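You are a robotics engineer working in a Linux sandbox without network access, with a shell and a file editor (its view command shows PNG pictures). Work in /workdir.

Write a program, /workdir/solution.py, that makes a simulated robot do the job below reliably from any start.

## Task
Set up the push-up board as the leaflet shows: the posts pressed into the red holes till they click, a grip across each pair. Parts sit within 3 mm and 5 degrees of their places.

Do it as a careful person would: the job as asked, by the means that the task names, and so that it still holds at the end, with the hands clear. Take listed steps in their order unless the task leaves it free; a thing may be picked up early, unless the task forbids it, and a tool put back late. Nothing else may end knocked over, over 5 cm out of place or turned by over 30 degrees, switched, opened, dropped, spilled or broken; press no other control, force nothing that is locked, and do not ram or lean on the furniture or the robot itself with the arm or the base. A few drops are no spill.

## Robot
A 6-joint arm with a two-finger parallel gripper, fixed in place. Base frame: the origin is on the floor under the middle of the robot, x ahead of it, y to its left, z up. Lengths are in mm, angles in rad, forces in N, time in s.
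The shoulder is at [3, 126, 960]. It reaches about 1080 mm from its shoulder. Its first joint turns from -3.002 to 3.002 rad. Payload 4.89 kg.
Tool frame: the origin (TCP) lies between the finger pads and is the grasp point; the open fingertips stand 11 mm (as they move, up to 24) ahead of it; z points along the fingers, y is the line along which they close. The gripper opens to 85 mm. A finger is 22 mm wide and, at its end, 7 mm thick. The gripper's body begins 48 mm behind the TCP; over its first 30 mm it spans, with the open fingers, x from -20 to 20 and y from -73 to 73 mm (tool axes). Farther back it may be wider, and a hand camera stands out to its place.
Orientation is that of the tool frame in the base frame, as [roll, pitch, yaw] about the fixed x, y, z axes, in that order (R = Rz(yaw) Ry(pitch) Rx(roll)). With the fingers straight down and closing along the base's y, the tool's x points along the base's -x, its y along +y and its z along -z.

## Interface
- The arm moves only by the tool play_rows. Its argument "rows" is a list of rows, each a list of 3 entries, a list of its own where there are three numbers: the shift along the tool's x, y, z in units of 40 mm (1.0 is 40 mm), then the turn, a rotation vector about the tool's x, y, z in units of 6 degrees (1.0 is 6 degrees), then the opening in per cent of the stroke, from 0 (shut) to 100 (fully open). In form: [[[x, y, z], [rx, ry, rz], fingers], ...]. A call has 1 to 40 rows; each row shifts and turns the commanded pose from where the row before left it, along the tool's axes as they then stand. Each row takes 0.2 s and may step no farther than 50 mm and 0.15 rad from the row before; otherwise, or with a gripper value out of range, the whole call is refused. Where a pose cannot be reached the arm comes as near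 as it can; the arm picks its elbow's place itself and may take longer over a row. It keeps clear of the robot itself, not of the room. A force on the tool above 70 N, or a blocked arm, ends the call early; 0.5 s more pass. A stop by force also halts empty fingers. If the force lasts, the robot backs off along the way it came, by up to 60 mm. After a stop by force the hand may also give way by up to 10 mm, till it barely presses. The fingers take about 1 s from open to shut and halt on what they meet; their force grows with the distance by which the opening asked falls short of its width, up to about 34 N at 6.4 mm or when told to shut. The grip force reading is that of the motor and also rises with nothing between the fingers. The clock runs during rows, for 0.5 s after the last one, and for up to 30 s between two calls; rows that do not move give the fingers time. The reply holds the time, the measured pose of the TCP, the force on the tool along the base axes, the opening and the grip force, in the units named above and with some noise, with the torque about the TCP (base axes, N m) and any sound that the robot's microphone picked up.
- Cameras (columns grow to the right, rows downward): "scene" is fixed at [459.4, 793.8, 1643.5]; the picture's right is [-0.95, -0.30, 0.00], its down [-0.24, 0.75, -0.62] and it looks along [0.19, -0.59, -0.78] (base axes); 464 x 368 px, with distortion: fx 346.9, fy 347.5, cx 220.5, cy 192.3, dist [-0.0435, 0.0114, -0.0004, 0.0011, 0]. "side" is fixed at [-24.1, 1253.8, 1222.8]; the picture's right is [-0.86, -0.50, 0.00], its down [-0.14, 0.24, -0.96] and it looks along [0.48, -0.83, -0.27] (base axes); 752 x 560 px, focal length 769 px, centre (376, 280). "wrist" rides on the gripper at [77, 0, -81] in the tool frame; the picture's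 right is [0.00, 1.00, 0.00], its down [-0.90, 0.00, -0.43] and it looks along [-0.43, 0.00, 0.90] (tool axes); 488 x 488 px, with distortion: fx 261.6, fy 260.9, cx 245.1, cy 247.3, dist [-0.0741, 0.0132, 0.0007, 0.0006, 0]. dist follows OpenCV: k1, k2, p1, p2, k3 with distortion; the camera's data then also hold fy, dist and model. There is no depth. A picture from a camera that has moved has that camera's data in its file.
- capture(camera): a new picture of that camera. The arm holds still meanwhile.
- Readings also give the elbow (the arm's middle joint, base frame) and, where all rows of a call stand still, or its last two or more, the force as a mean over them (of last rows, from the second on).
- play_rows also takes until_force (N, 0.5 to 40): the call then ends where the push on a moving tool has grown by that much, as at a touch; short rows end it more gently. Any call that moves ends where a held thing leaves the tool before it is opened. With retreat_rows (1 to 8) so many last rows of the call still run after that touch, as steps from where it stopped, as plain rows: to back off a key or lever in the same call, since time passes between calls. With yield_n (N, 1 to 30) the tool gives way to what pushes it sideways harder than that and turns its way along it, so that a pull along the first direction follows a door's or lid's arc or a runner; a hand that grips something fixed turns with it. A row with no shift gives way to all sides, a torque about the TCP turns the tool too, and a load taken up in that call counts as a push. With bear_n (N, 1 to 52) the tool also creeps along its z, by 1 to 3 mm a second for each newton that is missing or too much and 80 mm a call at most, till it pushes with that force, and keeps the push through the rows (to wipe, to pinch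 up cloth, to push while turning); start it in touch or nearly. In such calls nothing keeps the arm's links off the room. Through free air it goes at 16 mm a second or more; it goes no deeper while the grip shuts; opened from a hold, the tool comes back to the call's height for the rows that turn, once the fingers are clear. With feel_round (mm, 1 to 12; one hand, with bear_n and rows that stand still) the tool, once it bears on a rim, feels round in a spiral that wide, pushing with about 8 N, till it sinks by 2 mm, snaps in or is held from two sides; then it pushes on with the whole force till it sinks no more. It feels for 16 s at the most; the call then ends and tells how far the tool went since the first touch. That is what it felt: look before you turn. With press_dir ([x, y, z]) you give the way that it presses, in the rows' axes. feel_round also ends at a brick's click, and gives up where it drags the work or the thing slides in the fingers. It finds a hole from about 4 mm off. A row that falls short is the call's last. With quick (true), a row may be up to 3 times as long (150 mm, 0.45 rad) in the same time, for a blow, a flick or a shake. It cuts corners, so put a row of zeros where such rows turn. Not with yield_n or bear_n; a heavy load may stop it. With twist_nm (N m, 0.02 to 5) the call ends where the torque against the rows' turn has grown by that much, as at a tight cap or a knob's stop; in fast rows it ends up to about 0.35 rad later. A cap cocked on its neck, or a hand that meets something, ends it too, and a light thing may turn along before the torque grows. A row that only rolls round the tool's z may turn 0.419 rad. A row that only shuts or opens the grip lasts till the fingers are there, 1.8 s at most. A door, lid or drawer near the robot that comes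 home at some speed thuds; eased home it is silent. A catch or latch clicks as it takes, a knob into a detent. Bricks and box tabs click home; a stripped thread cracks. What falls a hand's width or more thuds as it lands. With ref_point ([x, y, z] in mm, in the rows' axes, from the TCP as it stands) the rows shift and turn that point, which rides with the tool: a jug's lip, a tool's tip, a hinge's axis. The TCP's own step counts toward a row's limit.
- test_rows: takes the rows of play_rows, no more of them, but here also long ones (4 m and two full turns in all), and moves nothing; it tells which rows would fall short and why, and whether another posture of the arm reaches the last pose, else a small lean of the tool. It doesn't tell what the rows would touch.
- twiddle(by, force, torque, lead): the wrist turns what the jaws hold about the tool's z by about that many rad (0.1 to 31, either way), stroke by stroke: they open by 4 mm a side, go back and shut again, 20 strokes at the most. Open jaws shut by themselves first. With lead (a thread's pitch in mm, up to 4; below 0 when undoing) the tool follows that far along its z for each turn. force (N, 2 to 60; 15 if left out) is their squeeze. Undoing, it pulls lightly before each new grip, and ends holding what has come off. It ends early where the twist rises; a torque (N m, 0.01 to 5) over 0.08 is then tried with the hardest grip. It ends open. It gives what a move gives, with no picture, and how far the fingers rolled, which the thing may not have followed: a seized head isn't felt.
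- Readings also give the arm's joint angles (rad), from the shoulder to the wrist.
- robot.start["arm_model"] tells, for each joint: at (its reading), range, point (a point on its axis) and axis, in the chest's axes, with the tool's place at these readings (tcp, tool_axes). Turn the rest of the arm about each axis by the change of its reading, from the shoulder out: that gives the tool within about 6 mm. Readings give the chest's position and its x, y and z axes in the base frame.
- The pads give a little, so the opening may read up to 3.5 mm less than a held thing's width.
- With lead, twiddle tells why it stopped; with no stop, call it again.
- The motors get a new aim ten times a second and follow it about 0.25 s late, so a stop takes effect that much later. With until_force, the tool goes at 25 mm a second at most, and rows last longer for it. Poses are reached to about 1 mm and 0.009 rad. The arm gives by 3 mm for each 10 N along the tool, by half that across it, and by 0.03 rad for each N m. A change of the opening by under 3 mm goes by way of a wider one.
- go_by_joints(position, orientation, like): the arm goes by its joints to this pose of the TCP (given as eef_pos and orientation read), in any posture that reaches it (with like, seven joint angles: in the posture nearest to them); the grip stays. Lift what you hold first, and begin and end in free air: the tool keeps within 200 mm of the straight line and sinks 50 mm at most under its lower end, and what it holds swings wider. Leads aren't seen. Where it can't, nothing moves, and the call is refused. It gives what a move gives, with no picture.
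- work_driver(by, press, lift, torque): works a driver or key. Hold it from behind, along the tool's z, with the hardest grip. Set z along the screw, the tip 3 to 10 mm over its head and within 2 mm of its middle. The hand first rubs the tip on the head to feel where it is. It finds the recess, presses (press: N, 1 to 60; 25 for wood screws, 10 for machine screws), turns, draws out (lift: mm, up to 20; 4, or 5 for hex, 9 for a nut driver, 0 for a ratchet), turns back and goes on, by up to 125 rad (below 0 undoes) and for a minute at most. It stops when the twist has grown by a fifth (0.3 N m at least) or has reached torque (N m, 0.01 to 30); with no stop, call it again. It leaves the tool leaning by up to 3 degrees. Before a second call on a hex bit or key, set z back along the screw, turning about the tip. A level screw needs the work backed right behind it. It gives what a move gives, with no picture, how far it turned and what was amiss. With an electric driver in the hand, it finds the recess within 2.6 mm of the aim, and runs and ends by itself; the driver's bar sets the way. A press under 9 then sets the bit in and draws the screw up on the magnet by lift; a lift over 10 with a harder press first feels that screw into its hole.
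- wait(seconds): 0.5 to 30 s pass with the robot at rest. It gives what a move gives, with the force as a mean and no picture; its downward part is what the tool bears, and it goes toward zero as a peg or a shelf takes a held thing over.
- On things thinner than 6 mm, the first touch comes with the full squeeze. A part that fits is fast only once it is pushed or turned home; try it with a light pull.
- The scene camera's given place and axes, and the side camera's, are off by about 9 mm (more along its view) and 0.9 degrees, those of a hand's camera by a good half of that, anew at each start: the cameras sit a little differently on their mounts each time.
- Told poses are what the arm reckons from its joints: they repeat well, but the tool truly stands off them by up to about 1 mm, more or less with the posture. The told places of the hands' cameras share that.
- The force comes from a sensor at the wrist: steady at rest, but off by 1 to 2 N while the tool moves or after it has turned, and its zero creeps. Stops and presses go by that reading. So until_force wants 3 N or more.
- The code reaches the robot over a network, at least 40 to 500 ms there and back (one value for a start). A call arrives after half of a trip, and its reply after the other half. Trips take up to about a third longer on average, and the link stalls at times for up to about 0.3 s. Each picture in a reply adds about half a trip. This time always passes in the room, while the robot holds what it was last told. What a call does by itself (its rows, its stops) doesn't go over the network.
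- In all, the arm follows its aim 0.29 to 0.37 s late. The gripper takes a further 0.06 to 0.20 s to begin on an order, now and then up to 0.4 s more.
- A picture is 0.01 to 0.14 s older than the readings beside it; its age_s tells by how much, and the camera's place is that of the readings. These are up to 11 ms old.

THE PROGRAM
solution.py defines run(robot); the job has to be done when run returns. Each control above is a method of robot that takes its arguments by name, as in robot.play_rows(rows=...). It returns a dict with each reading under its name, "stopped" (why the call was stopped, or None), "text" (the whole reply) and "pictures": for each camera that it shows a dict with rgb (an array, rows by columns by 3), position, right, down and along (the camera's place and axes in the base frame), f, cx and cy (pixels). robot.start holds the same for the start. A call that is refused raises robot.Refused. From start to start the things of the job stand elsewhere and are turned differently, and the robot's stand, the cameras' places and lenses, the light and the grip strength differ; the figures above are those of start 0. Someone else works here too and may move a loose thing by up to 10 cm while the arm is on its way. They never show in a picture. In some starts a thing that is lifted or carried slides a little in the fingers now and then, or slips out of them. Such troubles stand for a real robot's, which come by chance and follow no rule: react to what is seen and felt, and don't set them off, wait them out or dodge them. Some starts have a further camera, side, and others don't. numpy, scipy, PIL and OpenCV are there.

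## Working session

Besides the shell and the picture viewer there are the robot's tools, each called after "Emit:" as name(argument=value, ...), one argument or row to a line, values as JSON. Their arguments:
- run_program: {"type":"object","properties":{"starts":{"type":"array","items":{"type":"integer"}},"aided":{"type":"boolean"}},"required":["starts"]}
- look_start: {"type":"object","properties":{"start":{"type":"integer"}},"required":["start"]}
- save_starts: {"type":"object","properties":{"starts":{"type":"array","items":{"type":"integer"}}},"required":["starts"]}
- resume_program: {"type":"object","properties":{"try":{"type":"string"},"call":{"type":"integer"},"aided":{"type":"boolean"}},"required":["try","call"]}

Start 0 reads:
time: 0.0
eef_pos: [470.3, 333.3, 997.2]
orientation: [3.141, -0.002, -3.141]
ft_force: [0.0, 0.0, 0.0]
moment: [0.0, 0.0, 0.0]
opening: 85.0
finger_force: 0.0
joint angles: [0.426, 0.11, 0.0, 1.834, 1.943, 1.571, 0.424]
elbow: [100.0, 26.0, 1382.0]
chest position: [-0.2, 0.1, 960.0]
chest axes: [[1.0, 0.0, 0.0], [0.0, 1.0, 0.0], [0.0, 0.0, 1.0]]
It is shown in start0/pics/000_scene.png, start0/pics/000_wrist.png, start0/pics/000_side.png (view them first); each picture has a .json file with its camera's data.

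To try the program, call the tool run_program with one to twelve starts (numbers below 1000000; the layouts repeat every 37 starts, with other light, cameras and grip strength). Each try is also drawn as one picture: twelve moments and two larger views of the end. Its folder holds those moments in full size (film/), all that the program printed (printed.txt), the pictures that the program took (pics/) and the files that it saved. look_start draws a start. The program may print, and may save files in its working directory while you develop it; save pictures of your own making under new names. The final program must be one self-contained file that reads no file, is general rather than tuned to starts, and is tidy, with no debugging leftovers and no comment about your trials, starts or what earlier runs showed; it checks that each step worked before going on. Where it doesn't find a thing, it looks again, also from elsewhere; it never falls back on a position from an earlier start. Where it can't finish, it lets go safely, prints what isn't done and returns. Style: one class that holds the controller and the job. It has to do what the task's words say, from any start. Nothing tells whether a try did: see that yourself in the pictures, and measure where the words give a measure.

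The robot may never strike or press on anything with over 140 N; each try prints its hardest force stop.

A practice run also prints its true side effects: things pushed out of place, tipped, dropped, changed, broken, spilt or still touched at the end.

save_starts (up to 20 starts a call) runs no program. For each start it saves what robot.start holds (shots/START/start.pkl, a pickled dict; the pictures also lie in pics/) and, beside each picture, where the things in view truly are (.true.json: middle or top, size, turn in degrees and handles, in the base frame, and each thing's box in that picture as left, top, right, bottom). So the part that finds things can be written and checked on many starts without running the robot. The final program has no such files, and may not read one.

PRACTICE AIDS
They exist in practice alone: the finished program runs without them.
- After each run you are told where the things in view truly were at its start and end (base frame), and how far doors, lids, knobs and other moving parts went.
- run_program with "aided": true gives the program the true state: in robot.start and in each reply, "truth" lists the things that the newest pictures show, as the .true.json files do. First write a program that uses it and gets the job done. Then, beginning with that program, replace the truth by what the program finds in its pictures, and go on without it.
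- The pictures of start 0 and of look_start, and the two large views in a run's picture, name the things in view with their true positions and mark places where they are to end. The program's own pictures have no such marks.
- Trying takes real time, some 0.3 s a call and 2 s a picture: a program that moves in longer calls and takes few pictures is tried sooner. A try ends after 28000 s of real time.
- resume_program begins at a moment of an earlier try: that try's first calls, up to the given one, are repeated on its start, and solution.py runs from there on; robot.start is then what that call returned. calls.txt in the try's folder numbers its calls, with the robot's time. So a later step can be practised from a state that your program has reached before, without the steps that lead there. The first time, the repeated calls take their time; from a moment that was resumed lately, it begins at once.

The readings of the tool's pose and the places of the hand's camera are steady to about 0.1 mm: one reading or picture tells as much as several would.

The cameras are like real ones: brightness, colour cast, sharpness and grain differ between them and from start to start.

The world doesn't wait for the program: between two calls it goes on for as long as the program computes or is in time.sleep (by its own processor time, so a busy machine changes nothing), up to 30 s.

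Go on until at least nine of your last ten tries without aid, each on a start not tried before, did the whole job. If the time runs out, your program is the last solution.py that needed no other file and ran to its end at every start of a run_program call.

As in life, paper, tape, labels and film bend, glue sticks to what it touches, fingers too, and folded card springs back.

```bash
cd /workdir; ls -laR . | head -50; cat start0/pics/*.json
```

```text
.:
total 16
drwxr-xr-x  4 agent agent 4096 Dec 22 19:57 .
drwxr-xr-x 22 root  root  4096 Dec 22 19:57 ..
drwxr-xr-x  2 agent agent 4096 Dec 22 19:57 pics
drwxr-xr-x  3 agent agent 4096 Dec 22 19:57 start0

./pics:
total 8
drwxr-xr-x 2 agent agent 4096 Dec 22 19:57 .
drwxr-xr-x 4 agent agent 4096 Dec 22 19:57 ..

./start0:
total 12
drwxr-xr-x 3 agent agent 4096 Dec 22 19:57 .
drwxr-xr-x 4 agent agent 4096 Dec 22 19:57 ..
drwxr-xr-x 2 agent agent 4096 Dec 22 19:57 pics

./start0/pics:
total 1216
drwxr-xr-x 2 agent agent   4096 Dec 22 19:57 .
drwxr-xr-x 3 agent agent   4096 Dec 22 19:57 ..
-rw-r--r-- 1 agent agent    276 Jan  1  1970 000_scene.json
-rw-r--r-- 1 agent agent 276560 Jan  1  1970 000_scene.png
-rw-r--r-- 1 agent agent    197 Jan  1  1970 000_side.json
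-rw-r--r-- 1 agent agent 548196 Jan  1  1970 000_side.png
-rw-r--r-- 1 agent agent    273 Jan  1  1970 000_wrist.json
-rw-r--r-- 1 agent agent 396432 Jan  1  1970 000_wrist.png
{"position": [459.4, 793.8, 1643.5], "right": [-0.9532, -0.3024, 0.0], "down": [-0.2372, 0.7477, -0.6202], "along": [0.1876, -0.5912, -0.7844], "f": 346.9, "cx": 220.5, "cy": 192.3, "fy": 347.5, "dist": [-0.0435, 0.0114, -0.0004, 0.0011, 0], "model": "radial", "age_s": 0.109}{"position": [-24.1, 1253.8, 1222.8], "right": [-0.8641, -0.5034, 0.0], "down": [-0.1373, 0.2357, -0.9621], "along": [0.4843, -0.8313, -0.2728], "f": 769.3, "cx": 376.0, "cy": 280.0, "age_s": 0.11}{"position": [394.2, 332.5, 1078.5], "right": [-0.0012, 1.0, -0.0008], "down": [0.9035, 0.0014, 0.4287], "along": [0.4287, -0.0002, -0.9035], "f": 261.6, "cx": 245.1, "cy": 247.3, "fy": 260.9, "dist": [-0.0741, 0.0132, 0.0007, 0.0006, 0], "model": "radial", "age_s": 0.114}
```

View /workdir/start0/pics/000_scene.png

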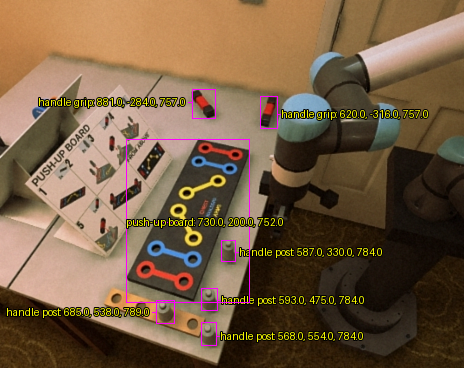

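View /workdir/start0/pics/000_wrist.png

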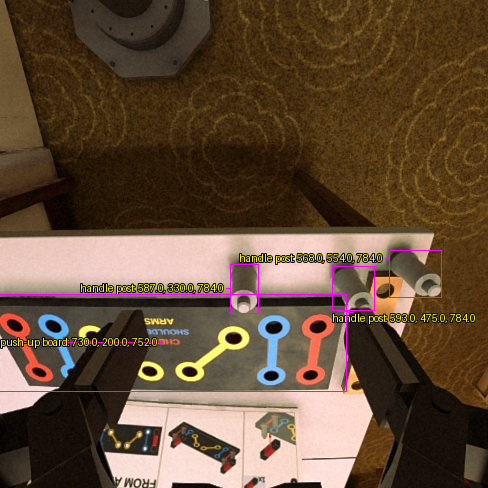

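View /workdir/start0/pics/000_side.png

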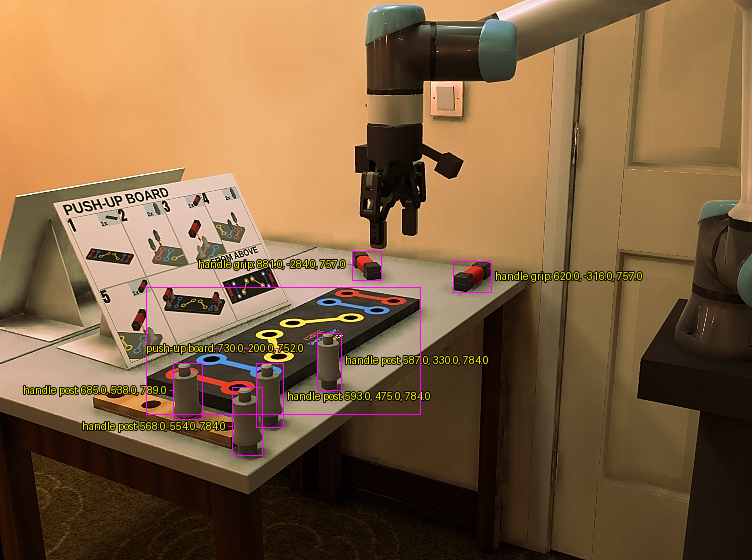

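Emit:
save_starts(
  starts=[0,1,2,3,4,5,6,7,8,9,10,11,12,13,14,15,16,17,18,19],
)

```text
shots/0: start.pkl, pics/000_scene.true.json, pics/000_wrist.true.json, pics/000_side.true.json
shots/1: start.pkl, pics/000_scene.true.json, pics/000_wrist.true.json, pics/000_side.true.json
shots/2: start.pkl, pics/000_scene.true.json, pics/000_wrist.true.json, pics/000_side.true.json
shots/3: start.pkl, pics/000_scene.true.json, pics/000_wrist.true.json, pics/000_side.true.json
shots/4: start.pkl, pics/000_scene.true.json, pics/000_wrist.true.json, pics/000_side.true.json
shots/5: start.pkl, pics/000_scene.true.json, pics/000_wrist.true.json, pics/000_side.true.json
shots/6: start.pkl, pics/000_scene.true.json, pics/000_wrist.true.json, pics/000_side.true.json
shots/7: start.pkl, pics/000_scene.true.json, pics/000_wrist.true.json, pics/000_side.true.json
shots/8: start.pkl, pics/000_scene.true.json, pics/000_wrist.true.json, pics/000_side.true.json
shots/9: start.pkl, pics/000_scene.true.json, pics/000_wrist.true.json, pics/000_side.true.json
shots/10: start.pkl, pics/000_scene.true.json, pics/000_wrist.true.json, pics/000_side.true.json
shots/11: start.pkl, pics/000_scene.true.json, pics/000_wrist.true.json, pics/000_side.true.json
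shots/12: start.pkl, pics/000_scene.true.json, pics/000_wrist.true.json, pics/000_side.true.json
shots/13: start.pkl, pics/000_scene.true.json, pics/000_wrist.true.json, pics/000_side.true.json
shots/14: start.pkl, pics/000_scene.true.json, pics/000_wrist.true.json, pics/000_side.true.json
shots/15: start.pkl, pics/000_scene.true.json, pics/000_wrist.true.json, pics/000_side.true.json
shots/16: start.pkl, pics/000_scene.true.json, pics/000_wrist.true.json, pics/000_side.true.json
shots/17: start.pkl, pics/000_scene.true.json, pics/000_wrist.true.json, pics/000_side.true.json
shots/18: start.pkl, pics/000_scene.true.json, pics/000_wrist.true.json, pics/000_side.true.json
shots/19: start.pkl, pics/000_scene.true.json, pics/000_wrist.true.json, pics/000_side.true.json
```

```bash
cd /workdir; ls -R shots | head -40; cat shots/0/pics/*.true.json; nproc; free -g; python3 -c "import cv2, scipy, numpy; print(cv2.__version__, scipy.__version__, numpy.__version__)"; pip list 2>/dev/null
```

```text
shots:
0
1
10
11
12
13
14
15
16
17
18
19
2
3
4
5
6
7
8
9

shots/0:
pics
start.pkl

shots/0/pics:
000_scene.json
000_scene.png
000_scene.true.json
000_side.json
000_side.png
000_side.true.json
000_wrist.json
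000_wrist.png
000_wrist.true.json

shots/1:
pics
start.pkl
{"time_s": 0.0, "things": [{"name": "handle grip", "centre": [620.0, -316.0, 757.0], "size": [148.0, 34.0, 34.0], "yaw": -89.0, "tilt": 0, "foot_top_z": [740.0, 774.0], "box": [260, 96, 277, 128]}, {"name": "handle grip", "centre": [881.0, -284.0, 757.0], "size": [148.0, 34.0, 34.0], "yaw": 135.0, "tilt": 0, "foot_top_z": [740.0, 774.0], "box": [192, 89, 215, 118]}, {"name": "handle post", "centre": [568.0, 554.0, 784.0], "size": [38.0, 38.0, 88.0], "yaw": -153.0, "tilt": 0, "foot_top_z": [740.0, 828.0], "box": [201, 322, 216, 345]}, {"name": "handle post", "centre": [685.0, 538.0, 789.0], "size": [38.0, 38.0, 88.0], "yaw": -90.0, "tilt": 0, "foot_top_z": [745.0, 833.0], "box": [156, 300, 174, 323]}, {"name": "handle post", "centre": [587.0, 330.0, 784.0], "size": [38.0, 38.0, 88.0], "yaw": -13.0, "tilt": 0, "foot_top_z": [740.0, 828.0], "box": [221, 240, 235, 261]}, {"name": "handle post", "centre": [593.0, 475.0, 784.0], "size": [38.0, 38.0, 88.0], "yaw": -76.0, "tilt": 0, "foot_top_z": [740.0, 828.0], "box": [201, 288, 217, 310]}, {"name": "push-up board", "centre": [730.0, 200.0, 752.0], "size": [560.0, 190.0, 24.0], "yaw": -90.0, "tilt": 0, "foot_top_z": [740.0, 764.0], "box": [126, 139, 249, 302]}]}{"time_s": 0.0, "things": [{"name": "handle grip", "centre": [620.0, -316.0, 757.0], "size": [148.0, 34.0, 34.0], "yaw": -89.0, "tilt": 0, "foot_top_z": [740.0, 774.0], "box": [453, 261, 491, 292]}, {"name": "handle grip", "centre": [881.0, -284.0, 757.0], "size": [148.0, 34.0, 34.0], "yaw": 135.0, "tilt": 0, "foot_top_z": [740.0, 774.0], "box": [352, 251, 381, 280]}, {"name": "handle post", "centre": [568.0, 554.0, 784.0], "size": [38.0, 38.0, 88.0], "yaw": -153.0, "tilt": 0, "foot_top_z": [740.0, 828.0], "box":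 [232, 387, 262, 455]}, {"name": "handle post", "centre": [685.0, 538.0, 789.0], "size": [38.0, 38.0, 88.0], "yaw": -90.0, "tilt": 0, "foot_top_z": [745.0, 833.0], "box": [173, 363, 202, 419]}, {"name": "handle post", "centre": [587.0, 330.0, 784.0], "size": [38.0, 38.0, 88.0], "yaw": -13.0, "tilt": 0, "foot_top_z": [740.0, 828.0], "box": [317, 333, 341, 390]}, {"name": "handle post", "centre": [593.0, 475.0, 784.0], "size": [38.0, 38.0, 88.0], "yaw": -76.0, "tilt": 0, "foot_top_z": [740.0, 828.0], "box": [256, 363, 283, 427]}, {"name": "push-up board", "centre": [730.0, 200.0, 752.0], "size": [560.0, 190.0, 24.0], "yaw": -90.0, "tilt": 0, "foot_top_z": [740.0, 764.0], "box": [146, 287, 420, 414]}]}{"time_s": 0.0, "things": [{"name": "handle grip", "centre": [620.0, -316.0, 757.0], "size": [148.0, 34.0, 34.0], "yaw": -89.0, "tilt": 0, "foot_top_z": [740.0, 774.0]}, {"name": "handle grip", "centre": [881.0, -284.0, 757.0], "size": [148.0, 34.0, 34.0], "yaw": 135.0, "tilt": 0, "foot_top_z": [740.0, 774.0]}, {"name": "handle post", "centre": [568.0, 554.0, 784.0], "size": [38.0, 38.0, 88.0], "yaw": -153.0, "tilt": 0, "foot_top_z": [740.0, 828.0], "box": [389, 250, 441, 297]}, {"name": "handle post", "centre": [685.0, 538.0, 789.0], "size": [38.0, 38.0, 88.0], "yaw": -90.0, "tilt": 0, "foot_top_z": [745.0, 833.0]}, {"name": "handle post", "centre": [587.0, 330.0, 784.0], "size": [38.0, 38.0, 88.0], "yaw": -13.0, "tilt": 0, "foot_top_z": [740.0, 828.0], "box": [230, 264, 258, 313]}, {"name": "handle post", "centre": [593.0, 475.0, 784.0], "size": [38.0, 38.0, 88.0], "yaw": -76.0, "tilt": 0, "foot_top_z": [740.0, 828.0], "box": [332, 266, 374, 310]}, {"name": "push-up board", "centre": [730.0, 200.0, 752.0], "size": [560.0, 190.0, 24.0], "yaw": -90.0, "tilt": 0, "foot_top_z":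 [740.0, 764.0], "box": [-14, 294, 346, 391]}]}2
               total        used        free      shared  buff/cache   available
Mem:               3           0           3           0           0           3
Swap:              0           0           0
4.12.0 1.16.1 2.3.5
```

Emit:
save_starts(
  starts=[20,21,22,23,24,25,26,27,28,29,30,31,32,33,34,35,36],
)

```text
shots/20: start.pkl, pics/000_scene.true.json, pics/000_wrist.true.json, pics/000_side.true.json
shots/21: start.pkl, pics/000_scene.true.json, pics/000_wrist.true.json, pics/000_side.true.json
shots/22: start.pkl, pics/000_scene.true.json, pics/000_wrist.true.json, pics/000_side.true.json
shots/23: start.pkl, pics/000_scene.true.json, pics/000_wrist.true.json, pics/000_side.true.json
shots/24: start.pkl, pics/000_scene.true.json, pics/000_wrist.true.json, pics/000_side.true.json
shots/25: start.pkl, pics/000_scene.true.json, pics/000_wrist.true.json, pics/000_side.true.json
shots/26: start.pkl, pics/000_scene.true.json, pics/000_wrist.true.json, pics/000_side.true.json
shots/27: start.pkl, pics/000_scene.true.json, pics/000_wrist.true.json, pics/000_side.true.json
shots/28: start.pkl, pics/000_scene.true.json, pics/000_wrist.true.json, pics/000_side.true.json
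shots/29: start.pkl, pics/000_scene.true.json, pics/000_wrist.true.json, pics/000_side.true.json
shots/30: start.pkl, pics/000_scene.true.json, pics/000_wrist.true.json, pics/000_side.true.json
shots/31: start.pkl, pics/000_scene.true.json, pics/000_wrist.true.json, pics/000_side.true.json
shots/32: start.pkl, pics/000_scene.true.json, pics/000_wrist.true.json, pics/000_side.true.json
shots/33: start.pkl, pics/000_scene.true.json, pics/000_wrist.true.json, pics/000_side.true.json
shots/34: start.pkl, pics/000_scene.true.json, pics/000_wrist.true.json, pics/000_side.true.json
shots/35: start.pkl, pics/000_scene.true.json, pics/000_wrist.true.json, pics/000_side.true.json
shots/36: start.pkl, pics/000_scene.true.json, pics/000_wrist.true.json, pics/000_side.true.json
```

```bash
cd /workdir; mkdir -p v; cat > dump.py <<'E'
import pickle, json, glob, numpy as np
s=pickle.load(open('shots/0/start.pkl','rb'))
for k,v in s.items():
    if k=='pictures':
        for c,p in v.items(): print(c,{a:(b if a!='rgb' else b.shape) for a,b in p.items()})
    else: print(k,v)
for i in range(20):
    s=pickle.load(open(f'shots/{i}/start.pkl','rb'))
    t=json.load(open(f'shots/{i}/pics/000_wrist.true.json'))
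    print(i,s['eef_pos'],s['orientation'],s.get('chest position') or s.get('chest_position'),[ (c,p['rgb'].shape[:2],p['f'],list(p['position'])) for c,p in s['pictures'].items()])
    for th in t['things']: print('    ',th['name'],th['centre'],th['size'],th['yaw'],th['tilt'])
E
python3 dump.py
```

```text
stopped None
text time: 0.0
eef_pos: [470.3, 333.3, 997.2]
orientation: [3.141, -0.002, -3.141]
ft_force: [0.0, 0.0, 0.0]
moment: [0.0, 0.0, 0.0]
opening: 85.0
finger_force: 0.0
joint angles: [0.426, 0.11, 0.0, 1.834, 1.943, 1.571, 0.424]
elbow: [100.0, 26.0, 1382.0]
chest position: [-0.2, 0.1, 960.0]
chest axes: [[1.0, 0.0, 0.0], [0.0, 1.0, 0.0], [0.0, 0.0, 1.0]]
time 0.0
eef_pos [470.3, 333.3, 997.2]
orientation [3.141, -0.002, -3.141]
ft_force [0.0, 0.0, 0.0]
moment [0.0, 0.0, 0.0]
opening 85.0
finger_force 0.0
joint angles [0.426, 0.11, 0.0, 1.834, 1.943, 1.571, 0.424]
elbow [100.0, 26.0, 1382.0]
chest position [-0.2, 0.1, 960.0]
chest axes [[1.0, 0.0, 0.0], [0.0, 1.0, 0.0], [0.0, 0.0, 1.0]]
scene {'position': array([ 459.4,  793.8, 1643.5]), 'right': array([-0.9532, -0.3024,  0.    ]), 'down': array([-0.2372,  0.7477, -0.6202]), 'along': array([ 0.1876, -0.5912, -0.7844]), 'f': 346.9, 'cx': 220.5, 'cy': 192.3, 'fy': 347.5, 'dist': array([-0.0435,  0.0114, -0.0004,  0.0011,  0.    ]), 'model': 'radial', 'age_s': 0.109, 'rgb': (368, 464, 3)}
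wrist {'position': array([ 394.2,  332.5, 1078.5]), 'right': array([-1.2e-03,  1.0e+00, -8.0e-04]), 'down': array([0.9035, 0.0014, 0.4287]), 'along': array([ 4.287e-01, -2.000e-04, -9.035e-01]), 'f': 261.6, 'cx': 245.1, 'cy': 247.3, 'fy': 260.9, 'dist': array([-0.0741,  0.0132,  0.0007,  0.0006,  0.    ]), 'model': 'radial', 'age_s': 0.114, 'rgb': (488, 488, 3)}
side {'position': array([ -24.1, 1253.8, 1222.8]), 'right': array([-0.8641, -0.5034,  0.    ]), 'down': array([-0.1373,  0.2357, -0.9621]), 'along': array([ 0.4843, -0.8313, -0.2728]), 'f': 769.3, 'cx': 376.0, 'cy': 280.0, 'age_s': 0.11, 'rgb': (560, 752, 3)}
arm_model {'at': [0.42569, 0.10996, 0.0, 1.83434, 1.9429, 1.57027, 0.42481], 'range': [[-2.96706, 2.96706], [-1.65806, 1.95477], [0.0, 0.0], [0.03491, 2.86234], [-1.15192, 4.76475], [-2.96706, 2.96706], [-3.05433, 3.05433]], 'point': [[60.0, 0.0, 0.0], [3.0, 125.7, 0.0], [3.0, 125.7, 0.0], [99.6, 25.6, 422.4], [432.0, 176.3, 279.4], [379.6, 292.0, 279.4], [470.5, 333.3, 179.3]], 'axis': [[0.0, 0.0, 1.0], [-0.4129, 0.9108, 0.0], [0.0, 0.0, 0.0], [-0.4129, 0.9108, 0.0], [0.4129, -0.9108, 0.0], [-0.9108, -0.4129, 0.0013], [-0.0013, -0.0001, -1.0]], 'slides': [False, False, False, False, False, False, False], 'tcp': [470.3, 333.3, 37.2], 'tool_axes': [[-1.0, -0.0009, 0.0013], [-0.0009, 1.0, -0.0001], [-0.0013, -0.0001, -1.0]]}
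0 [470.3, 333.3, 997.2] [3.141, -0.002, -3.141] [-0.2, 0.1, 960.0] [('scene', (368, 464), 346.9, [np.float64(459.4), np.float64(793.8), np.float64(1643.5)]), ('wrist', (488, 488), 261.6, [np.float64(394.2), np.float64(332.5), np.float64(1078.5)]), ('side', (560, 752), 769.3, [np.float64(-24.1), np.float64(1253.8), np.float64(1222.8)])]
     handle grip [620.0, -316.0, 757.0] [148.0, 34.0, 34.0] -89.0 0
     handle grip [881.0, -284.0, 757.0] [148.0, 34.0, 34.0] 135.0 0
     handle post [568.0, 554.0, 784.0] [38.0, 38.0, 88.0] -153.0 0
     handle post [685.0, 538.0, 789.0] [38.0, 38.0, 88.0] -90.0 0
     handle post [587.0, 330.0, 784.0] [38.0, 38.0, 88.0] -13.0 0
     handle post [593.0, 475.0, 784.0] [38.0, 38.0, 88.0] -76.0 0
     push-up board [730.0, 200.0, 752.0] [560.0, 190.0, 24.0] -90.0 0
1 [627.1, 12.7, 1047.2] [3.142, 0.002, -3.142] [-0.0, 0.0, 960.0] [('scene', (368, 464), 374.6, [np.float64(324.2), np.float64(991.7), np.float64(1401.2)]), ('wrist', (488, 488), 261.6, [np.float64(549.8), np.float64(12.7), np.float64(1128.2)]), ('side', (560, 752), 769.3, [np.float64(-382.3), np.float64(1586.4), np.float64(1212.5)])]
     handle grip [611.0, -130.0, 757.0] [148.0, 34.0, 34.0] 24.0 0
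     handle grip [781.0, -83.0, 757.0] [148.0, 34.0, 34.0] -2.0 0
     handle post [490.0, 507.0, 784.0] [38.0, 38.0, 88.0] -80.0 0
     handle post [585.0, 588.0, 789.0] [38.0, 38.0, 88.0] -90.0 0
     handle post [920.0, 556.0, 784.0] [38.0, 38.0, 88.0] 152.0 0
     handle post [814.0, 456.0, 784.0] [38.0, 38.0, 88.0] 51.0 0
     push-up board [630.0, 250.0, 752.0] [560.0, 190.0, 24.0] -90.0 0
     leaflet [895.0, 192.0, 873.0] [420.0, 193.0, 265.0] -95.0 0Traceback (most recent call last):
  File "/workdir/dump.py", line 11, in <module>
    for th in t['things']: print('    ',th['name'],th['centre'],th['size'],th['yaw'],th['tilt'])
                                                                ~~^^^^^^^^
KeyError: 'size'
```

```bash
cd /workdir; cat > dump.py <<'E'
import pickle, json, glob, numpy as np
for i in range(37):
    s=pickle.load(open(f'shots/{i}/start.pkl','rb'))
    T={}
    for f in glob.glob(f'shots/{i}/pics/*.true.json'):
        for th in json.load(open(f))['things']:
            T[(th['name'],str(th.get('centre',th.get('top'))))]=th
    print(i,s['eef_pos'],s['orientation'],s.get('chest position'),[ (c,p['f'],p['position'].tolist()) for c,p in s['pictures'].items() if c!='wrist'])
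    o=''
    for k in sorted(T):
        th=T[k]
        if th['name'].startswith('handle'): o+=f"{th['name'][7]}{[int(x) for x in th['centre']]}{int(th['yaw'])} "+(f"TILT{th['tilt']} " if th['tilt'] else '')
        else: o+='\n     '+str({a:b for a,b in th.items() if a not in('box','tilt','foot_top_z')})
    print('    ',o)
E
python3 dump.py
```

```text
0 [470.3, 333.3, 997.2] [3.141, -0.002, -3.141] [-0.2, 0.1, 960.0] [('scene', 346.9, [459.4, 793.8, 1643.5]), ('side', 769.3, [-24.1, 1253.8, 1222.8])]
     g[620, -316, 757]-89 g[881, -284, 757]135 p[568, 554, 784]-153 p[587, 330, 784]-13 p[593, 475, 784]-76 p[685, 538, 789]-90 
     {'name': 'push-up board', 'centre': [730.0, 200.0, 752.0], 'size': [560.0, 190.0, 24.0], 'yaw': -90.0}
1 [627.1, 12.7, 1047.2] [3.142, 0.002, -3.142] [-0.0, 0.0, 960.0] [('scene', 374.6, [324.2, 991.7, 1401.2]), ('side', 769.3, [-382.3, 1586.4, 1212.5])]
     g[611, -130, 757]24 g[781, -83, 757]-2 p[490, 507, 784]-80 p[585, 588, 789]-90 p[814, 456, 784]51 p[920, 556, 784]152 
     {'name': 'leaflet', 'centre': [895.0, 192.0, 873.0], 'size': [420.0, 193.0, 265.0], 'yaw': -95.0}
     {'name': 'light switch rocker', 'centre': [650.0, -386.0, 1143.0], 'handles': [[650.0, -386.0, 1123.0]], 'moves': 'turns', 'axis': [-1.0, 0.0, 0.0], 'pivot': [650.0, -387.0, 1143.0], 'now': 7.0, 'shut_open': [-7.0, 7.0]}
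     {'name': 'push-up board', 'centre': [630.0, 250.0, 752.0], 'size': [560.0, 190.0, 24.0], 'yaw': -90.0}
2 [363.0, 271.3, 1078.6] [-3.14, -0.002, 3.14] [-0.1, 0.1, 960.0] [('scene', 361.8, [344.2, 825.7, 1483.4]), ('side', 769.3, [-46.3, 1545.2, 1533.1])]
     g[716, -209, 757]-6 g[882, -328, 757]-147 p[539, 222, 784]-176 p[549, 527, 784]-6 p[681, 528, 784]68 p[837, 446, 784]-137 
3 [518.2, 150.5, 1068.7] [3.142, 0.0, 3.141] [-0.1, -0.0, 959.8] [('scene', 496.7, [-43.4, 1137.0, 1742.8]), ('side', 769.3, [-346.8, 1669.5, 1401.2])]
     g[489, -141, 757]123 g[642, -181, 757]61 p[376, 409, 784]70 p[380, 620, 784]-118 p[551, 631, 784]-177 p[808, 435, 784]-177 
     {'name': 'leaflet', 'centre': [796.0, 124.0, 873.0], 'size': [420.0, 193.0, 265.0], 'yaw': -93.0}
     {'name': 'push-up board', 'centre': [530.0, 250.0, 752.0], 'size': [560.0, 190.0, 24.0], 'yaw': -90.0}
4 [600.1, -198.2, 992.9] [3.141, 0.0, -3.141] [-0.1, -0.2, 960.2] [('scene', 401.6, [121.2, 762.8, 1411.7]), ('side', 769.3, [-83.4, 1475.3, 1625.1])]
     g[529, -298, 757]-104 g[680, -364, 757]121 p[468, 374, 784]-136 p[474, 170, 784]108 p[707, 474, 784]138 p[800, 407, 784]-159 
     {'name': 'leaflet', 'centre': [877.0, 112.0, 873.0], 'size': [420.0, 193.0, 265.0], 'yaw': -90.0}
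     {'name': 'push-up board', 'centre': [630.0, 100.0, 752.0], 'size': [560.0, 190.0, 24.0], 'yaw': -90.0}
5 [553.4, 86.2, 1080.7] [3.141, 0.0, 3.141] [0.0, -0.0, 959.9] [('scene', 496.7, [-133.6, 906.2, 1790.7]), ('side', 769.3, [7.6, 1314.7, 1231.4])]
     g[439, -170, 757]-97 g[589, -240, 757]-43 p[425, 271, 784]-89 p[435, 369, 784]-51 p[733, 472, 784]-137 p[831, 515, 784]93 
     {'name': 'leaflet', 'centre': [805.0, 201.0, 873.0], 'size': [420.0, 193.0, 265.0], 'yaw': -94.0}
     {'name': 'push-up board', 'centre': [580.0, 200.0, 752.0], 'size': [560.0, 190.0, 24.0], 'yaw': -90.0}
6 [335.0, 339.4, 1016.4] [-3.141, -0.001, 3.14] [0.0, 0.0, 959.8] [('scene', 423.2, [305.4, 933.9, 1383.1]), ('side', 769.3, [-192.1, 1204.8, 1171.3])]
     g[481, -183, 757]139 g[737, -194, 757]-78 p[418, 524, 784]-102 p[432, 431, 784]-61 p[442, 208, 784]52 p[730, 449, 784]-141 
     {'name': 'push-up board', 'centre': [580.0, 200.0, 752.0], 'size': [560.0, 190.0, 24.0], 'yaw': -90.0}
7 [557.4, 56.0, 1044.3] [3.14, 0.002, 3.142] [-0.0, -0.1, 959.9] [('scene', 383.1, [368.1, 703.2, 1655.3]), ('side', 769.3, [-301.2, 1489.1, 1354.1])]
     g[565, -286, 757]149 g[724, -245, 757]-134 p[532, 394, 784]-8 p[578, 534, 784]112 p[734, 524, 784]-113 p[960, 358, 784]-59 
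     {'name': 'leaflet', 'centre': [930.0, 61.0, 873.0], 'size': [420.0, 193.0, 265.0], 'yaw': -91.0}
     {'name': 'push-up board', 'centre': [680.0, 150.0, 752.0], 'size': [560.0, 190.0, 24.0], 'yaw': -90.0}
8 [519.3, 210.6, 1027.8] [-3.141, 0.0, 3.141] [-0.1, -0.0, 960.0] [('scene', 496.7, [-39.1, 1079.0, 1611.2]), ('side', 769.3, [-960.6, 1565.0, 1664.8])]
     g[547, -272, 757]0 g[604, -185, 757]-177 p[453, 442, 784]99 p[486, 372, 784]-127 p[515, 488, 789]-90 p[837, 510, 784]-165 
     {'name': 'leaflet', 'centre': [901.0, 255.0, 873.0], 'size': [420.0, 193.0, 265.0], 'yaw': -89.0}
     {'name': 'push-up board', 'centre': [630.0, 150.0, 752.0], 'size': [560.0, 190.0, 24.0], 'yaw': -90.0}
9 [328.2, 420.5, 1035.1] [3.141, 0.0, -3.142] [0.1, -0.0, 960.0] [('scene', 476.6, [180.0, 822.5, 1980.4]), ('side', 654.9, [-119.4, 748.8, 1236.4])]
     g[615, -204, 757]72 g[825, -111, 757]-170 p[466, 541, 784]-127 p[478, 451, 784]101 p[654, 581, 784]147 p[791, 477, 784]-23 
10 [288.5, 437.0, 1003.4] [-3.141, -0.002, 3.14] [-0.0, 0.0, 960.0] [('scene', 417.4, [204.4, 875.6, 1497.1]), ('side', 769.3, [-299.1, 1143.6, 1185.9])]
     g[529, -106, 757]30 g[731, -178, 757]175 p[471, 622, 784]-85 p[477, 521, 784]93 p[800, 607, 784]-163 p[812, 442, 784]-61 
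11 [350.4, 360.2, 1008.1] [3.142, 0.0, 3.142] [0.0, 0.1, 959.9] [('scene', 496.7, [-320.5, 1708.4, 2207.2]), ('side', 658.7, [-22.4, 861.4, 1199.5])]
     g[437, -275, 757]78 g[746, -267, 757]102 p[362, 430, 784]-115 p[392, 220, 784]174 p[712, 431, 757]88 TILT93 p[797, 369, 757]66 TILT93 
     {'name': 'push-up board', 'centre': [530.0, 100.0, 752.0], 'size': [560.0, 190.0, 24.0], 'yaw': -90.0}
12 [627.3, -140.8, 1077.7] [3.142, 0.0, 3.141] [0.0, 0.0, 960.2] [('scene', 408.2, [134.8, 880.5, 1456.6]), ('side', 769.3, [-316.0, 1499.0, 1612.2])]
     g[538, -240, 757]63 g[688, -217, 757]-56 p[453, 558, 784]1 p[487, 408, 784]-85 p[531, 582, 784]115 p[852, 490, 784]56 
     {'name': 'light switch rocker', 'centre': [650.0, -436.0, 1143.0], 'handles': [[650.0, -436.0, 1123.0]], 'moves': 'turns', 'axis': [-1.0, 0.0, 0.0], 'pivot': [650.0, -437.0, 1143.0], 'now': 7.0, 'shut_open': [-7.0, 7.0]}
13 [307.7, 362.9, 1029.7] [-3.141, 0.0, -3.14] [0.1, -0.0, 960.0] [('scene', 366.4, [59.3, -396.5, 1479.3]), ('side', 654.2, [250.8, 864.3, 1224.0])]
     g[572, -288, 757]167 g[800, -276, 757]57 p[533, 248, 784]61 p[533, 369, 784]94 p[623, 480, 784]-34 p[911, 375, 784]60 
14 [411.0, -135.5, 1065.6] [3.142, 0.0, 3.141] [0.0, -0.0, 960.0] [('scene', 496.7, [16.2, 1157.3, 1627.6]), ('side', 769.3, [-226.8, 1655.6, 1336.4])]
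     g[560, -166, 757]28 g[790, -138, 757]-3 p[454, 576, 784]138 p[474, 264, 784]-125 p[479, 424, 784]-142 p[490, 345, 784]-16 
     {'name': 'light switch rocker', 'centre': [650.0, -386.0, 1143.0], 'handles': [[650.0, -386.0, 1123.0]], 'moves': 'turns', 'axis': [-1.0, 0.0, 0.0], 'pivot': [650.0, -387.0, 1143.0], 'now': 7.0, 'shut_open': [-7.0, 7.0]}
15 [545.9, 276.7, 1029.4] [-3.142, 0.0, 3.142] [0.1, 0.1, 960.2] [('scene', 450.8, [162.5, 813.0, 1426.8]), ('side', 769.3, [-143.7, 1581.8, 1412.3])]
     g[465, -221, 757]71 g[747, -224, 757]152 p[424, 333, 784]-23 p[426, 410, 784]83 p[629, 535, 784]114 p[729, 415, 784]-8 
     {'name': 'leaflet', 'centre': [818.0, 129.0, 873.0], 'size': [420.0, 193.0, 265.0], 'yaw': -92.0}
     {'name': 'push-up board', 'centre': [580.0, 150.0, 752.0], 'size': [560.0, 190.0, 24.0], 'yaw': -90.0}
16 [406.6, 234.6, 1030.8] [-3.141, 0.0, -3.14] [0.2, -0.0, 959.9] [('scene', 496.7, [34.9, 1191.4, 1590.0]), ('side', 769.3, [-529.7, 1919.5, 1774.0])]
     g[502, -288, 757]-160 g[674, -176, 757]156 p[410, 534, 784]116 p[412, 437, 784]-6 p[734, 500, 784]-154 p[870, 469, 784]-159 
     {'name': 'leaflet', 'centre': [798.0, 170.0, 873.0], 'size': [420.0, 193.0, 265.0], 'yaw': -91.0}
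     {'name': 'push-up board', 'centre': [580.0, 200.0, 752.0], 'size': [560.0, 190.0, 24.0], 'yaw': -90.0}
17 [557.9, -52.0, 1069.0] [-3.141, 0.0, -3.141] [-0.0, 0.0, 960.0] [('scene', 365.7, [271.3, 755.9, 1620.9]), ('side', 769.3, [-192.9, 1535.4, 1583.8])]
     g[682, -119, 757]26 g[761, -242, 757]-153 p[559, 615, 784]-66 p[563, 350, 784]-51 p[873, 599, 784]-54 p[967, 443, 784]72 
     {'name': 'light switch rocker', 'centre': [750.0, -386.0, 1143.0], 'handles': [[750.0, -386.0, 1123.0]], 'moves': 'turns', 'axis': [-1.0, 0.0, 0.0], 'pivot': [750.0, -387.0, 1143.0], 'now': 7.0, 'shut_open': [-7.0, 7.0]}
18 [455.3, -216.9, 1068.2] [-3.139, -0.002, -3.141] [0.1, 0.0, 960.0] [('scene', 496.7, [196.3, 1021.3, 1738.6]), ('side', 769.3, [-450.3, 1283.9, 1512.1])]
     g[667, -206, 757]14 g[727, -306, 757]-164 p[575, 483, 784]-141 p[586, 347, 784]45 p[749, 524, 784]-14 p[864, 493, 784]-103 
     {'name': 'light switch rocker', 'centre': [750.0, -486.0, 1143.0], 'handles': [[750.0, -486.0, 1123.0]], 'moves': 'turns', 'axis': [-1.0, 0.0, 0.0], 'pivot': [750.0, -487.0, 1143.0], 'now': 7.0, 'shut_open': [-7.0, 7.0]}
19 [606.9, 90.0, 987.4] [-3.141, 0.0, -3.142] [0.3, 0.0, 960.1] [('scene', 412.3, [8.2, 780.6, 1592.7]), ('side', 769.3, [-91.0, 1358.5, 1374.4])]
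     g[435, -74, 757]75 g[681, -174, 757]7 p[414, 664, 784]43 p[545, 683, 784]102 p[798, 540, 784]-146 p[835, 636, 784]-103 
     {'name': 'leaflet', 'centre': [847.0, 261.0, 873.0], 'size': [420.0, 193.0, 265.0], 'yaw': -91.0}
     {'name': 'push-up board', 'centre': [580.0, 300.0, 752.0], 'size': [560.0, 190.0, 24.0], 'yaw': -90.0}
20 [336.8, 304.9, 1043.0] [3.141, 0.0, -3.141] [0.1, -0.0, 960.1] [('scene', 496.7, [-386.6, 1114.2, 1918.2]), ('side', 729.9, [247.8, 987.3, 1227.9])]
     g[617, -174, 757]96 g[885, -190, 757]-45 p[522, 574, 784]-80 p[525, 419, 784]-165 p[535, 212, 784]146 p[848, 466, 784]49 
21 [525.4, -62.6, 1050.9] [-3.141, 0.0, 3.141] [-0.2, -0.0, 959.9] [('scene', 423.8, [209.2, 897.9, 1532.4]), ('side', 769.3, [-198.6, 1279.4, 1277.8])]
     g[555, -156, 757]-101 g[657, -133, 757]62 p[376, 492, 784]109 p[390, 339, 784]-86 p[635, 632, 784]-166 p[728, 529, 784]25 
     {'name': 'light switch rocker', 'centre': [550.0, -386.0, 1143.0], 'handles': [[550.0, -386.0, 1123.0]], 'moves': 'turns', 'axis': [-1.0, 0.0, 0.0], 'pivot': [550.0, -387.0, 1143.0], 'now': 7.0, 'shut_open': [-7.0, 7.0]}
     {'name': 'push-up board', 'centre': [530.0, 250.0, 752.0], 'size': [560.0, 190.0, 24.0], 'yaw': -90.0}
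22 [449.5, 252.9, 1079.9] [3.141, 0.002, -3.14] [-0.1, 0.1, 959.9] [('scene', 379.2, [2.1, 808.9, 1500.4]), ('side', 769.3, [202.2, 1386.8, 1373.6])]
     g[424, -189, 757]156 g[681, -173, 757]174 p[386, 232, 784]47 p[387, 499, 784]66 p[705, 511, 784]-88 p[715, 572, 784]-61 
     {'name': 'leaflet', 'centre': [780.0, 252.0, 873.0], 'size': [420.0, 193.0, 265.0], 'yaw': -95.0}
     {'name': 'push-up board', 'centre': [530.0, 250.0, 752.0], 'size': [560.0, 190.0, 24.0], 'yaw': -90.0}
23 [172.5, 418.4, 1089.9] [-3.14, 0.0, 3.14] [-0.1, 0.0, 960.1] [('scene', 448.8, [30.8, 846.7, 1529.6]), ('side', 769.3, [98.6, 1433.4, 1337.2])]
     g[520, -167, 757]-126 g[786, -104, 757]-73 p[475, 637, 784]-88 p[479, 444, 784]-20 p[481, 539, 784]54 p[883, 615, 784]63 
24 [382.7, 482.1, 1065.0] [3.141, 0.0, 3.142] [-0.0, 0.1, 960.1] [('scene', 347.7, [641.3, 846.6, 1562.1]), ('side', 661.9, [98.6, 932.5, 1254.9])]
     g[603, -347, 757]107 g[607, -197, 757]-11 p[426, 272, 784]150 p[558, 526, 784]-6 p[727, 410, 784]96 p[816, 497, 784]-141 
25 [492.7, -128.5, 1054.5] [-3.139, -0.002, -3.14] [-0.1, 0.0, 960.0] [('scene', 451.8, [126.4, 764.3, 1455.2]), ('side', 769.3, [-238.2, 1512.2, 1460.5])]
     g[836, -265, 757]-142 g[866, -111, 757]-173 p[533, 297, 784]96 p[538, 385, 784]80 p[749, 579, 784]163 p[844, 475, 784]-125 
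     {'name': 'light switch rocker', 'centre': [700.0, -436.0, 1143.0], 'handles': [[700.0, -436.0, 1123.0]], 'moves': 'turns', 'axis': [-1.0, 0.0, 0.0], 'pivot': [700.0, -437.0, 1143.0], 'now': 7.0, 'shut_open': [-7.0, 7.0]}
26 [557.6, 62.7, 988.6] [-3.141, 0.0, -3.142] [0.1, 0.1, 959.9] [('scene', 496.7, [114.5, 995.9, 1936.4]), ('side', 594.6, [251.2, 1062.1, 1256.1])]
     g[489, -340, 757]142 g[679, -236, 757]-106 p[363, 536, 784]-64 p[377, 187, 784]-65 p[728, 536, 757]118 TILT93 p[754, 361, 784]102 
     {'name': 'leaflet', 'centre': [772.0, 84.0, 873.0], 'size': [420.0, 193.0, 265.0], 'yaw': -97.0}
     {'name': 'push-up board', 'centre': [530.0, 150.0, 752.0], 'size': [560.0, 190.0, 24.0], 'yaw': -90.0}
27 [557.9, 53.5, 1028.5] [3.142, 0.0, 3.141] [-0.0, 0.0, 960.0] [('scene', 496.7, [11.7, 878.5, 1837.8]), ('side', 656.6, [73.7, 885.6, 1241.1])]
     g[491, -245, 757]136 g[798, -168, 757]80 p[413, 379, 784]10 p[436, 298, 784]-179 p[695, 525, 784]-97 p[762, 414, 784]-119 
     {'name': 'leaflet', 'centre': [853.0, 159.0, 873.0], 'size': [420.0, 193.0, 265.0], 'yaw': -89.0}
     {'name': 'push-up board', 'centre': [580.0, 150.0, 752.0], 'size': [560.0, 190.0, 24.0], 'yaw': -90.0}
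28 [592.6, -83.4, 1018.7] [3.141, 0.0, 3.141] [0.1, 0.1, 960.0] [('scene', 411.5, [346.8, 949.0, 1476.8]), ('side', 769.3, [90.0, 1782.5, 1306.6])]
     g[544, -267, 757]126 g[707, -193, 757]-88 p[438, 555, 784]-166 p[484, 348, 784]-76 p[796, 529, 784]-86 p[830, 467, 784]-101 
     {'name': 'leaflet', 'centre': [872.0, 114.0, 873.0], 'size': [420.0, 193.0, 265.0], 'yaw': -95.0}
     {'name': 'light switch rocker', 'centre': [650.0, -436.0, 1143.0], 'handles': [[650.0, -436.0, 1123.0]], 'moves': 'turns', 'axis': [-1.0, 0.0, 0.0], 'pivot': [650.0, -437.0, 1143.0], 'now': 7.0, 'shut_open': [-7.0, 7.0]}
     {'name': 'push-up board', 'centre': [630.0, 200.0, 752.0], 'size': [560.0, 190.0, 24.0], 'yaw': -90.0}
29 [333.9, 362.5, 1003.3] [3.141, -0.002, 3.141] [0.1, 0.2, 960.1] [('scene', 383.5, [113.0, 883.1, 1412.4]), ('side', 769.3, [-434.3, 1557.6, 1184.1])]
     g[491, -252, 757]-89 g[611, -168, 757]-80 p[430, 421, 784]97 p[437, 502, 784]131 p[612, 632, 784]81 p[806, 522, 784]-130 
     {'name': 'push-up board', 'centre': [580.0, 250.0, 752.0], 'size': [560.0, 190.0, 24.0], 'yaw': -90.0}
30 [529.1, 185.3, 1032.6] [3.141, 0.002, 3.142] [-0.0, -0.1, 959.8] [('scene', 389.6, [179.7, 914.0, 1389.9]), ('side', 769.3, [-156.7, 1687.9, 1214.7])]
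     g[572, -188, 757]127 g[690, -204, 757]111 p[486, 501, 784]-24 p[523, 371, 784]165 p[644, 581, 784]-25 p[909, 526, 784]-157 
     {'name': 'push-up board', 'centre': [680.0, 200.0, 752.0], 'size': [560.0, 190.0, 24.0], 'yaw': -90.0}
31 [487.6, 395.8, 1075.2] [3.141, 0.0, 3.141] [0.1, -0.1, 959.8] [('scene', 427.7, [231.8, -299.9, 1678.9]), ('side', 700.1, [323.1, 999.4, 1270.2])]
     g[674, -160, 757]-157 g[838, -196, 757]50 p[568, 429, 784]-28 p[590, 356, 784]43 p[685, 538, 789]-90 p[868, 550, 784]110 
     {'name': 'push-up board', 'centre': [730.0, 200.0, 752.0], 'size': [560.0, 190.0, 24.0], 'yaw': -90.0}
32 [426.3, 264.8, 1047.1] [-3.142, 0.0, 3.142] [0.0, -0.1, 959.9] [('scene', 496.7, [-798.0, 1437.3, 2081.6]), ('side', 693.9, [50.8, 862.2, 1192.9])]
     g[650, -422, 757]-128 g[751, -276, 757]-3 p[464, 477, 784]131 p[474, 273, 784]-51 p[478, 120, 784]42 p[779, 464, 784]-23 
     {'name': 'push-up board', 'centre': [630.0, 100.0, 752.0], 'size': [560.0, 190.0, 24.0], 'yaw': -90.0}
33 [555.9, 184.0, 1052.5] [3.141, 0.0, 3.141] [-0.0, 0.1, 959.9] [('scene', 454.6, [100.0, 766.5, 1589.9]), ('side', 769.3, [-326.1, 1165.6, 1194.8])]
     g[662, -139, 757]21 g[798, -236, 757]178 p[429, 419, 784]-168 p[433, 497, 784]38 p[644, 580, 784]-122 p[788, 491, 784]-99 
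     {'name': 'leaflet', 'centre': [805.0, 232.0, 873.0], 'size': [420.0, 193.0, 265.0], 'yaw': -88.0}
     {'name': 'push-up board', 'centre': [580.0, 200.0, 752.0], 'size': [560.0, 190.0, 24.0], 'yaw': -90.0}
34 [429.9, 456.2, 1086.0] [-3.14, 0.0, 3.142] [0.2, 0.1, 960.0] [('scene', 340.8, [135.3, -329.2, 1612.9]), ('side', 597.7, [-95.9, 818.9, 1178.3])]
     g[493, -180, 757]63 g[788, -143, 757]-163 p[422, 379, 784]-94 p[535, 538, 789]-90 p[723, 568, 784]165 p[784, 497, 784]-149 
     {'name': 'push-up board', 'centre': [580.0, 200.0, 752.0], 'size': [560.0, 190.0, 24.0], 'yaw': -90.0}
35 [338.1, 512.9, 992.2] [3.142, 0.0, 3.141] [-0.1, -0.0, 960.0] [('scene', 333.0, [152.6, -325.7, 1674.0]), ('side', 769.3, [-626.4, 1927.6, 1396.7])]
     g[532, -228, 757]-140 g[691, -244, 757]-77 p[431, 366, 784]37 p[535, 538, 789]-90 p[789, 477, 784]-59 p[818, 408, 784]76 
36 [558.5, 50.0, 1064.3] [3.141, 0.0, -3.141] [0.0, 0.1, 960.2] [('scene', 496.7, [-107.4, 874.7, 1728.1]), ('side', 769.3, [-48.6, 1633.8, 1313.9])]
     g[539, -188, 757]-96 g[756, -266, 757]151 p[509, 423, 784]-12 p[532, 239, 784]-82 p[705, 488, 789]-90 p[816, 477, 784]11 
     {'name': 'leaflet', 'centre': [910.0, 71.0, 873.0], 'size': [420.0, 193.0, 265.0], 'yaw': -95.0}
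     {'name': 'push-up board', 'centre': [680.0, 150.0, 752.0], 'size': [560.0, 190.0, 24.0], 'yaw': -90.0}
```

```bash
cd /workdir; cat > sheet.py <<'E'
import sys, cv2, numpy as np
def sheet(files, out, cols, w):
    ims=[]
    for f,l in files:
        im=cv2.imread(f); h=int(im.shape[0]*w/im.shape[1]); im=cv2.resize(im,(w,h),interpolation=cv2.INTER_CUBIC)
        cv2.putText(im,l,(4,18),0,0.6,(0,255,255),2); ims.append(im)
    H=max(i.shape[0] for i in ims); ims=[np.pad(i,((0,H-i.shape[0]),(0,0),(0,0))) for i in ims]
    while len(ims)%cols: ims.append(np.zeros_like(ims[0]))
    cv2.imwrite(out,np.vstack([np.hstack(ims[i:i+cols]) for i in range(0,len(ims),cols)]))
if __name__=='__main__':
    sheet([(f'shots/{i}/pics/000_scene.png',str(i)) for i in range(0,20)],'v/s1.png',4,464)
    sheet([(f'shots/{i}/pics/000_scene.png',str(i)) for i in range(20,37)],'v/s2.png',4,464)
    sheet([(f'shots/{i}/pics/000_wrist.png',str(i)) for i in (1,3,4,7,11,12,19,26,28)],'v/w1.png',3,600)
E
python3 sheet.py
```

```text
(no output)
```

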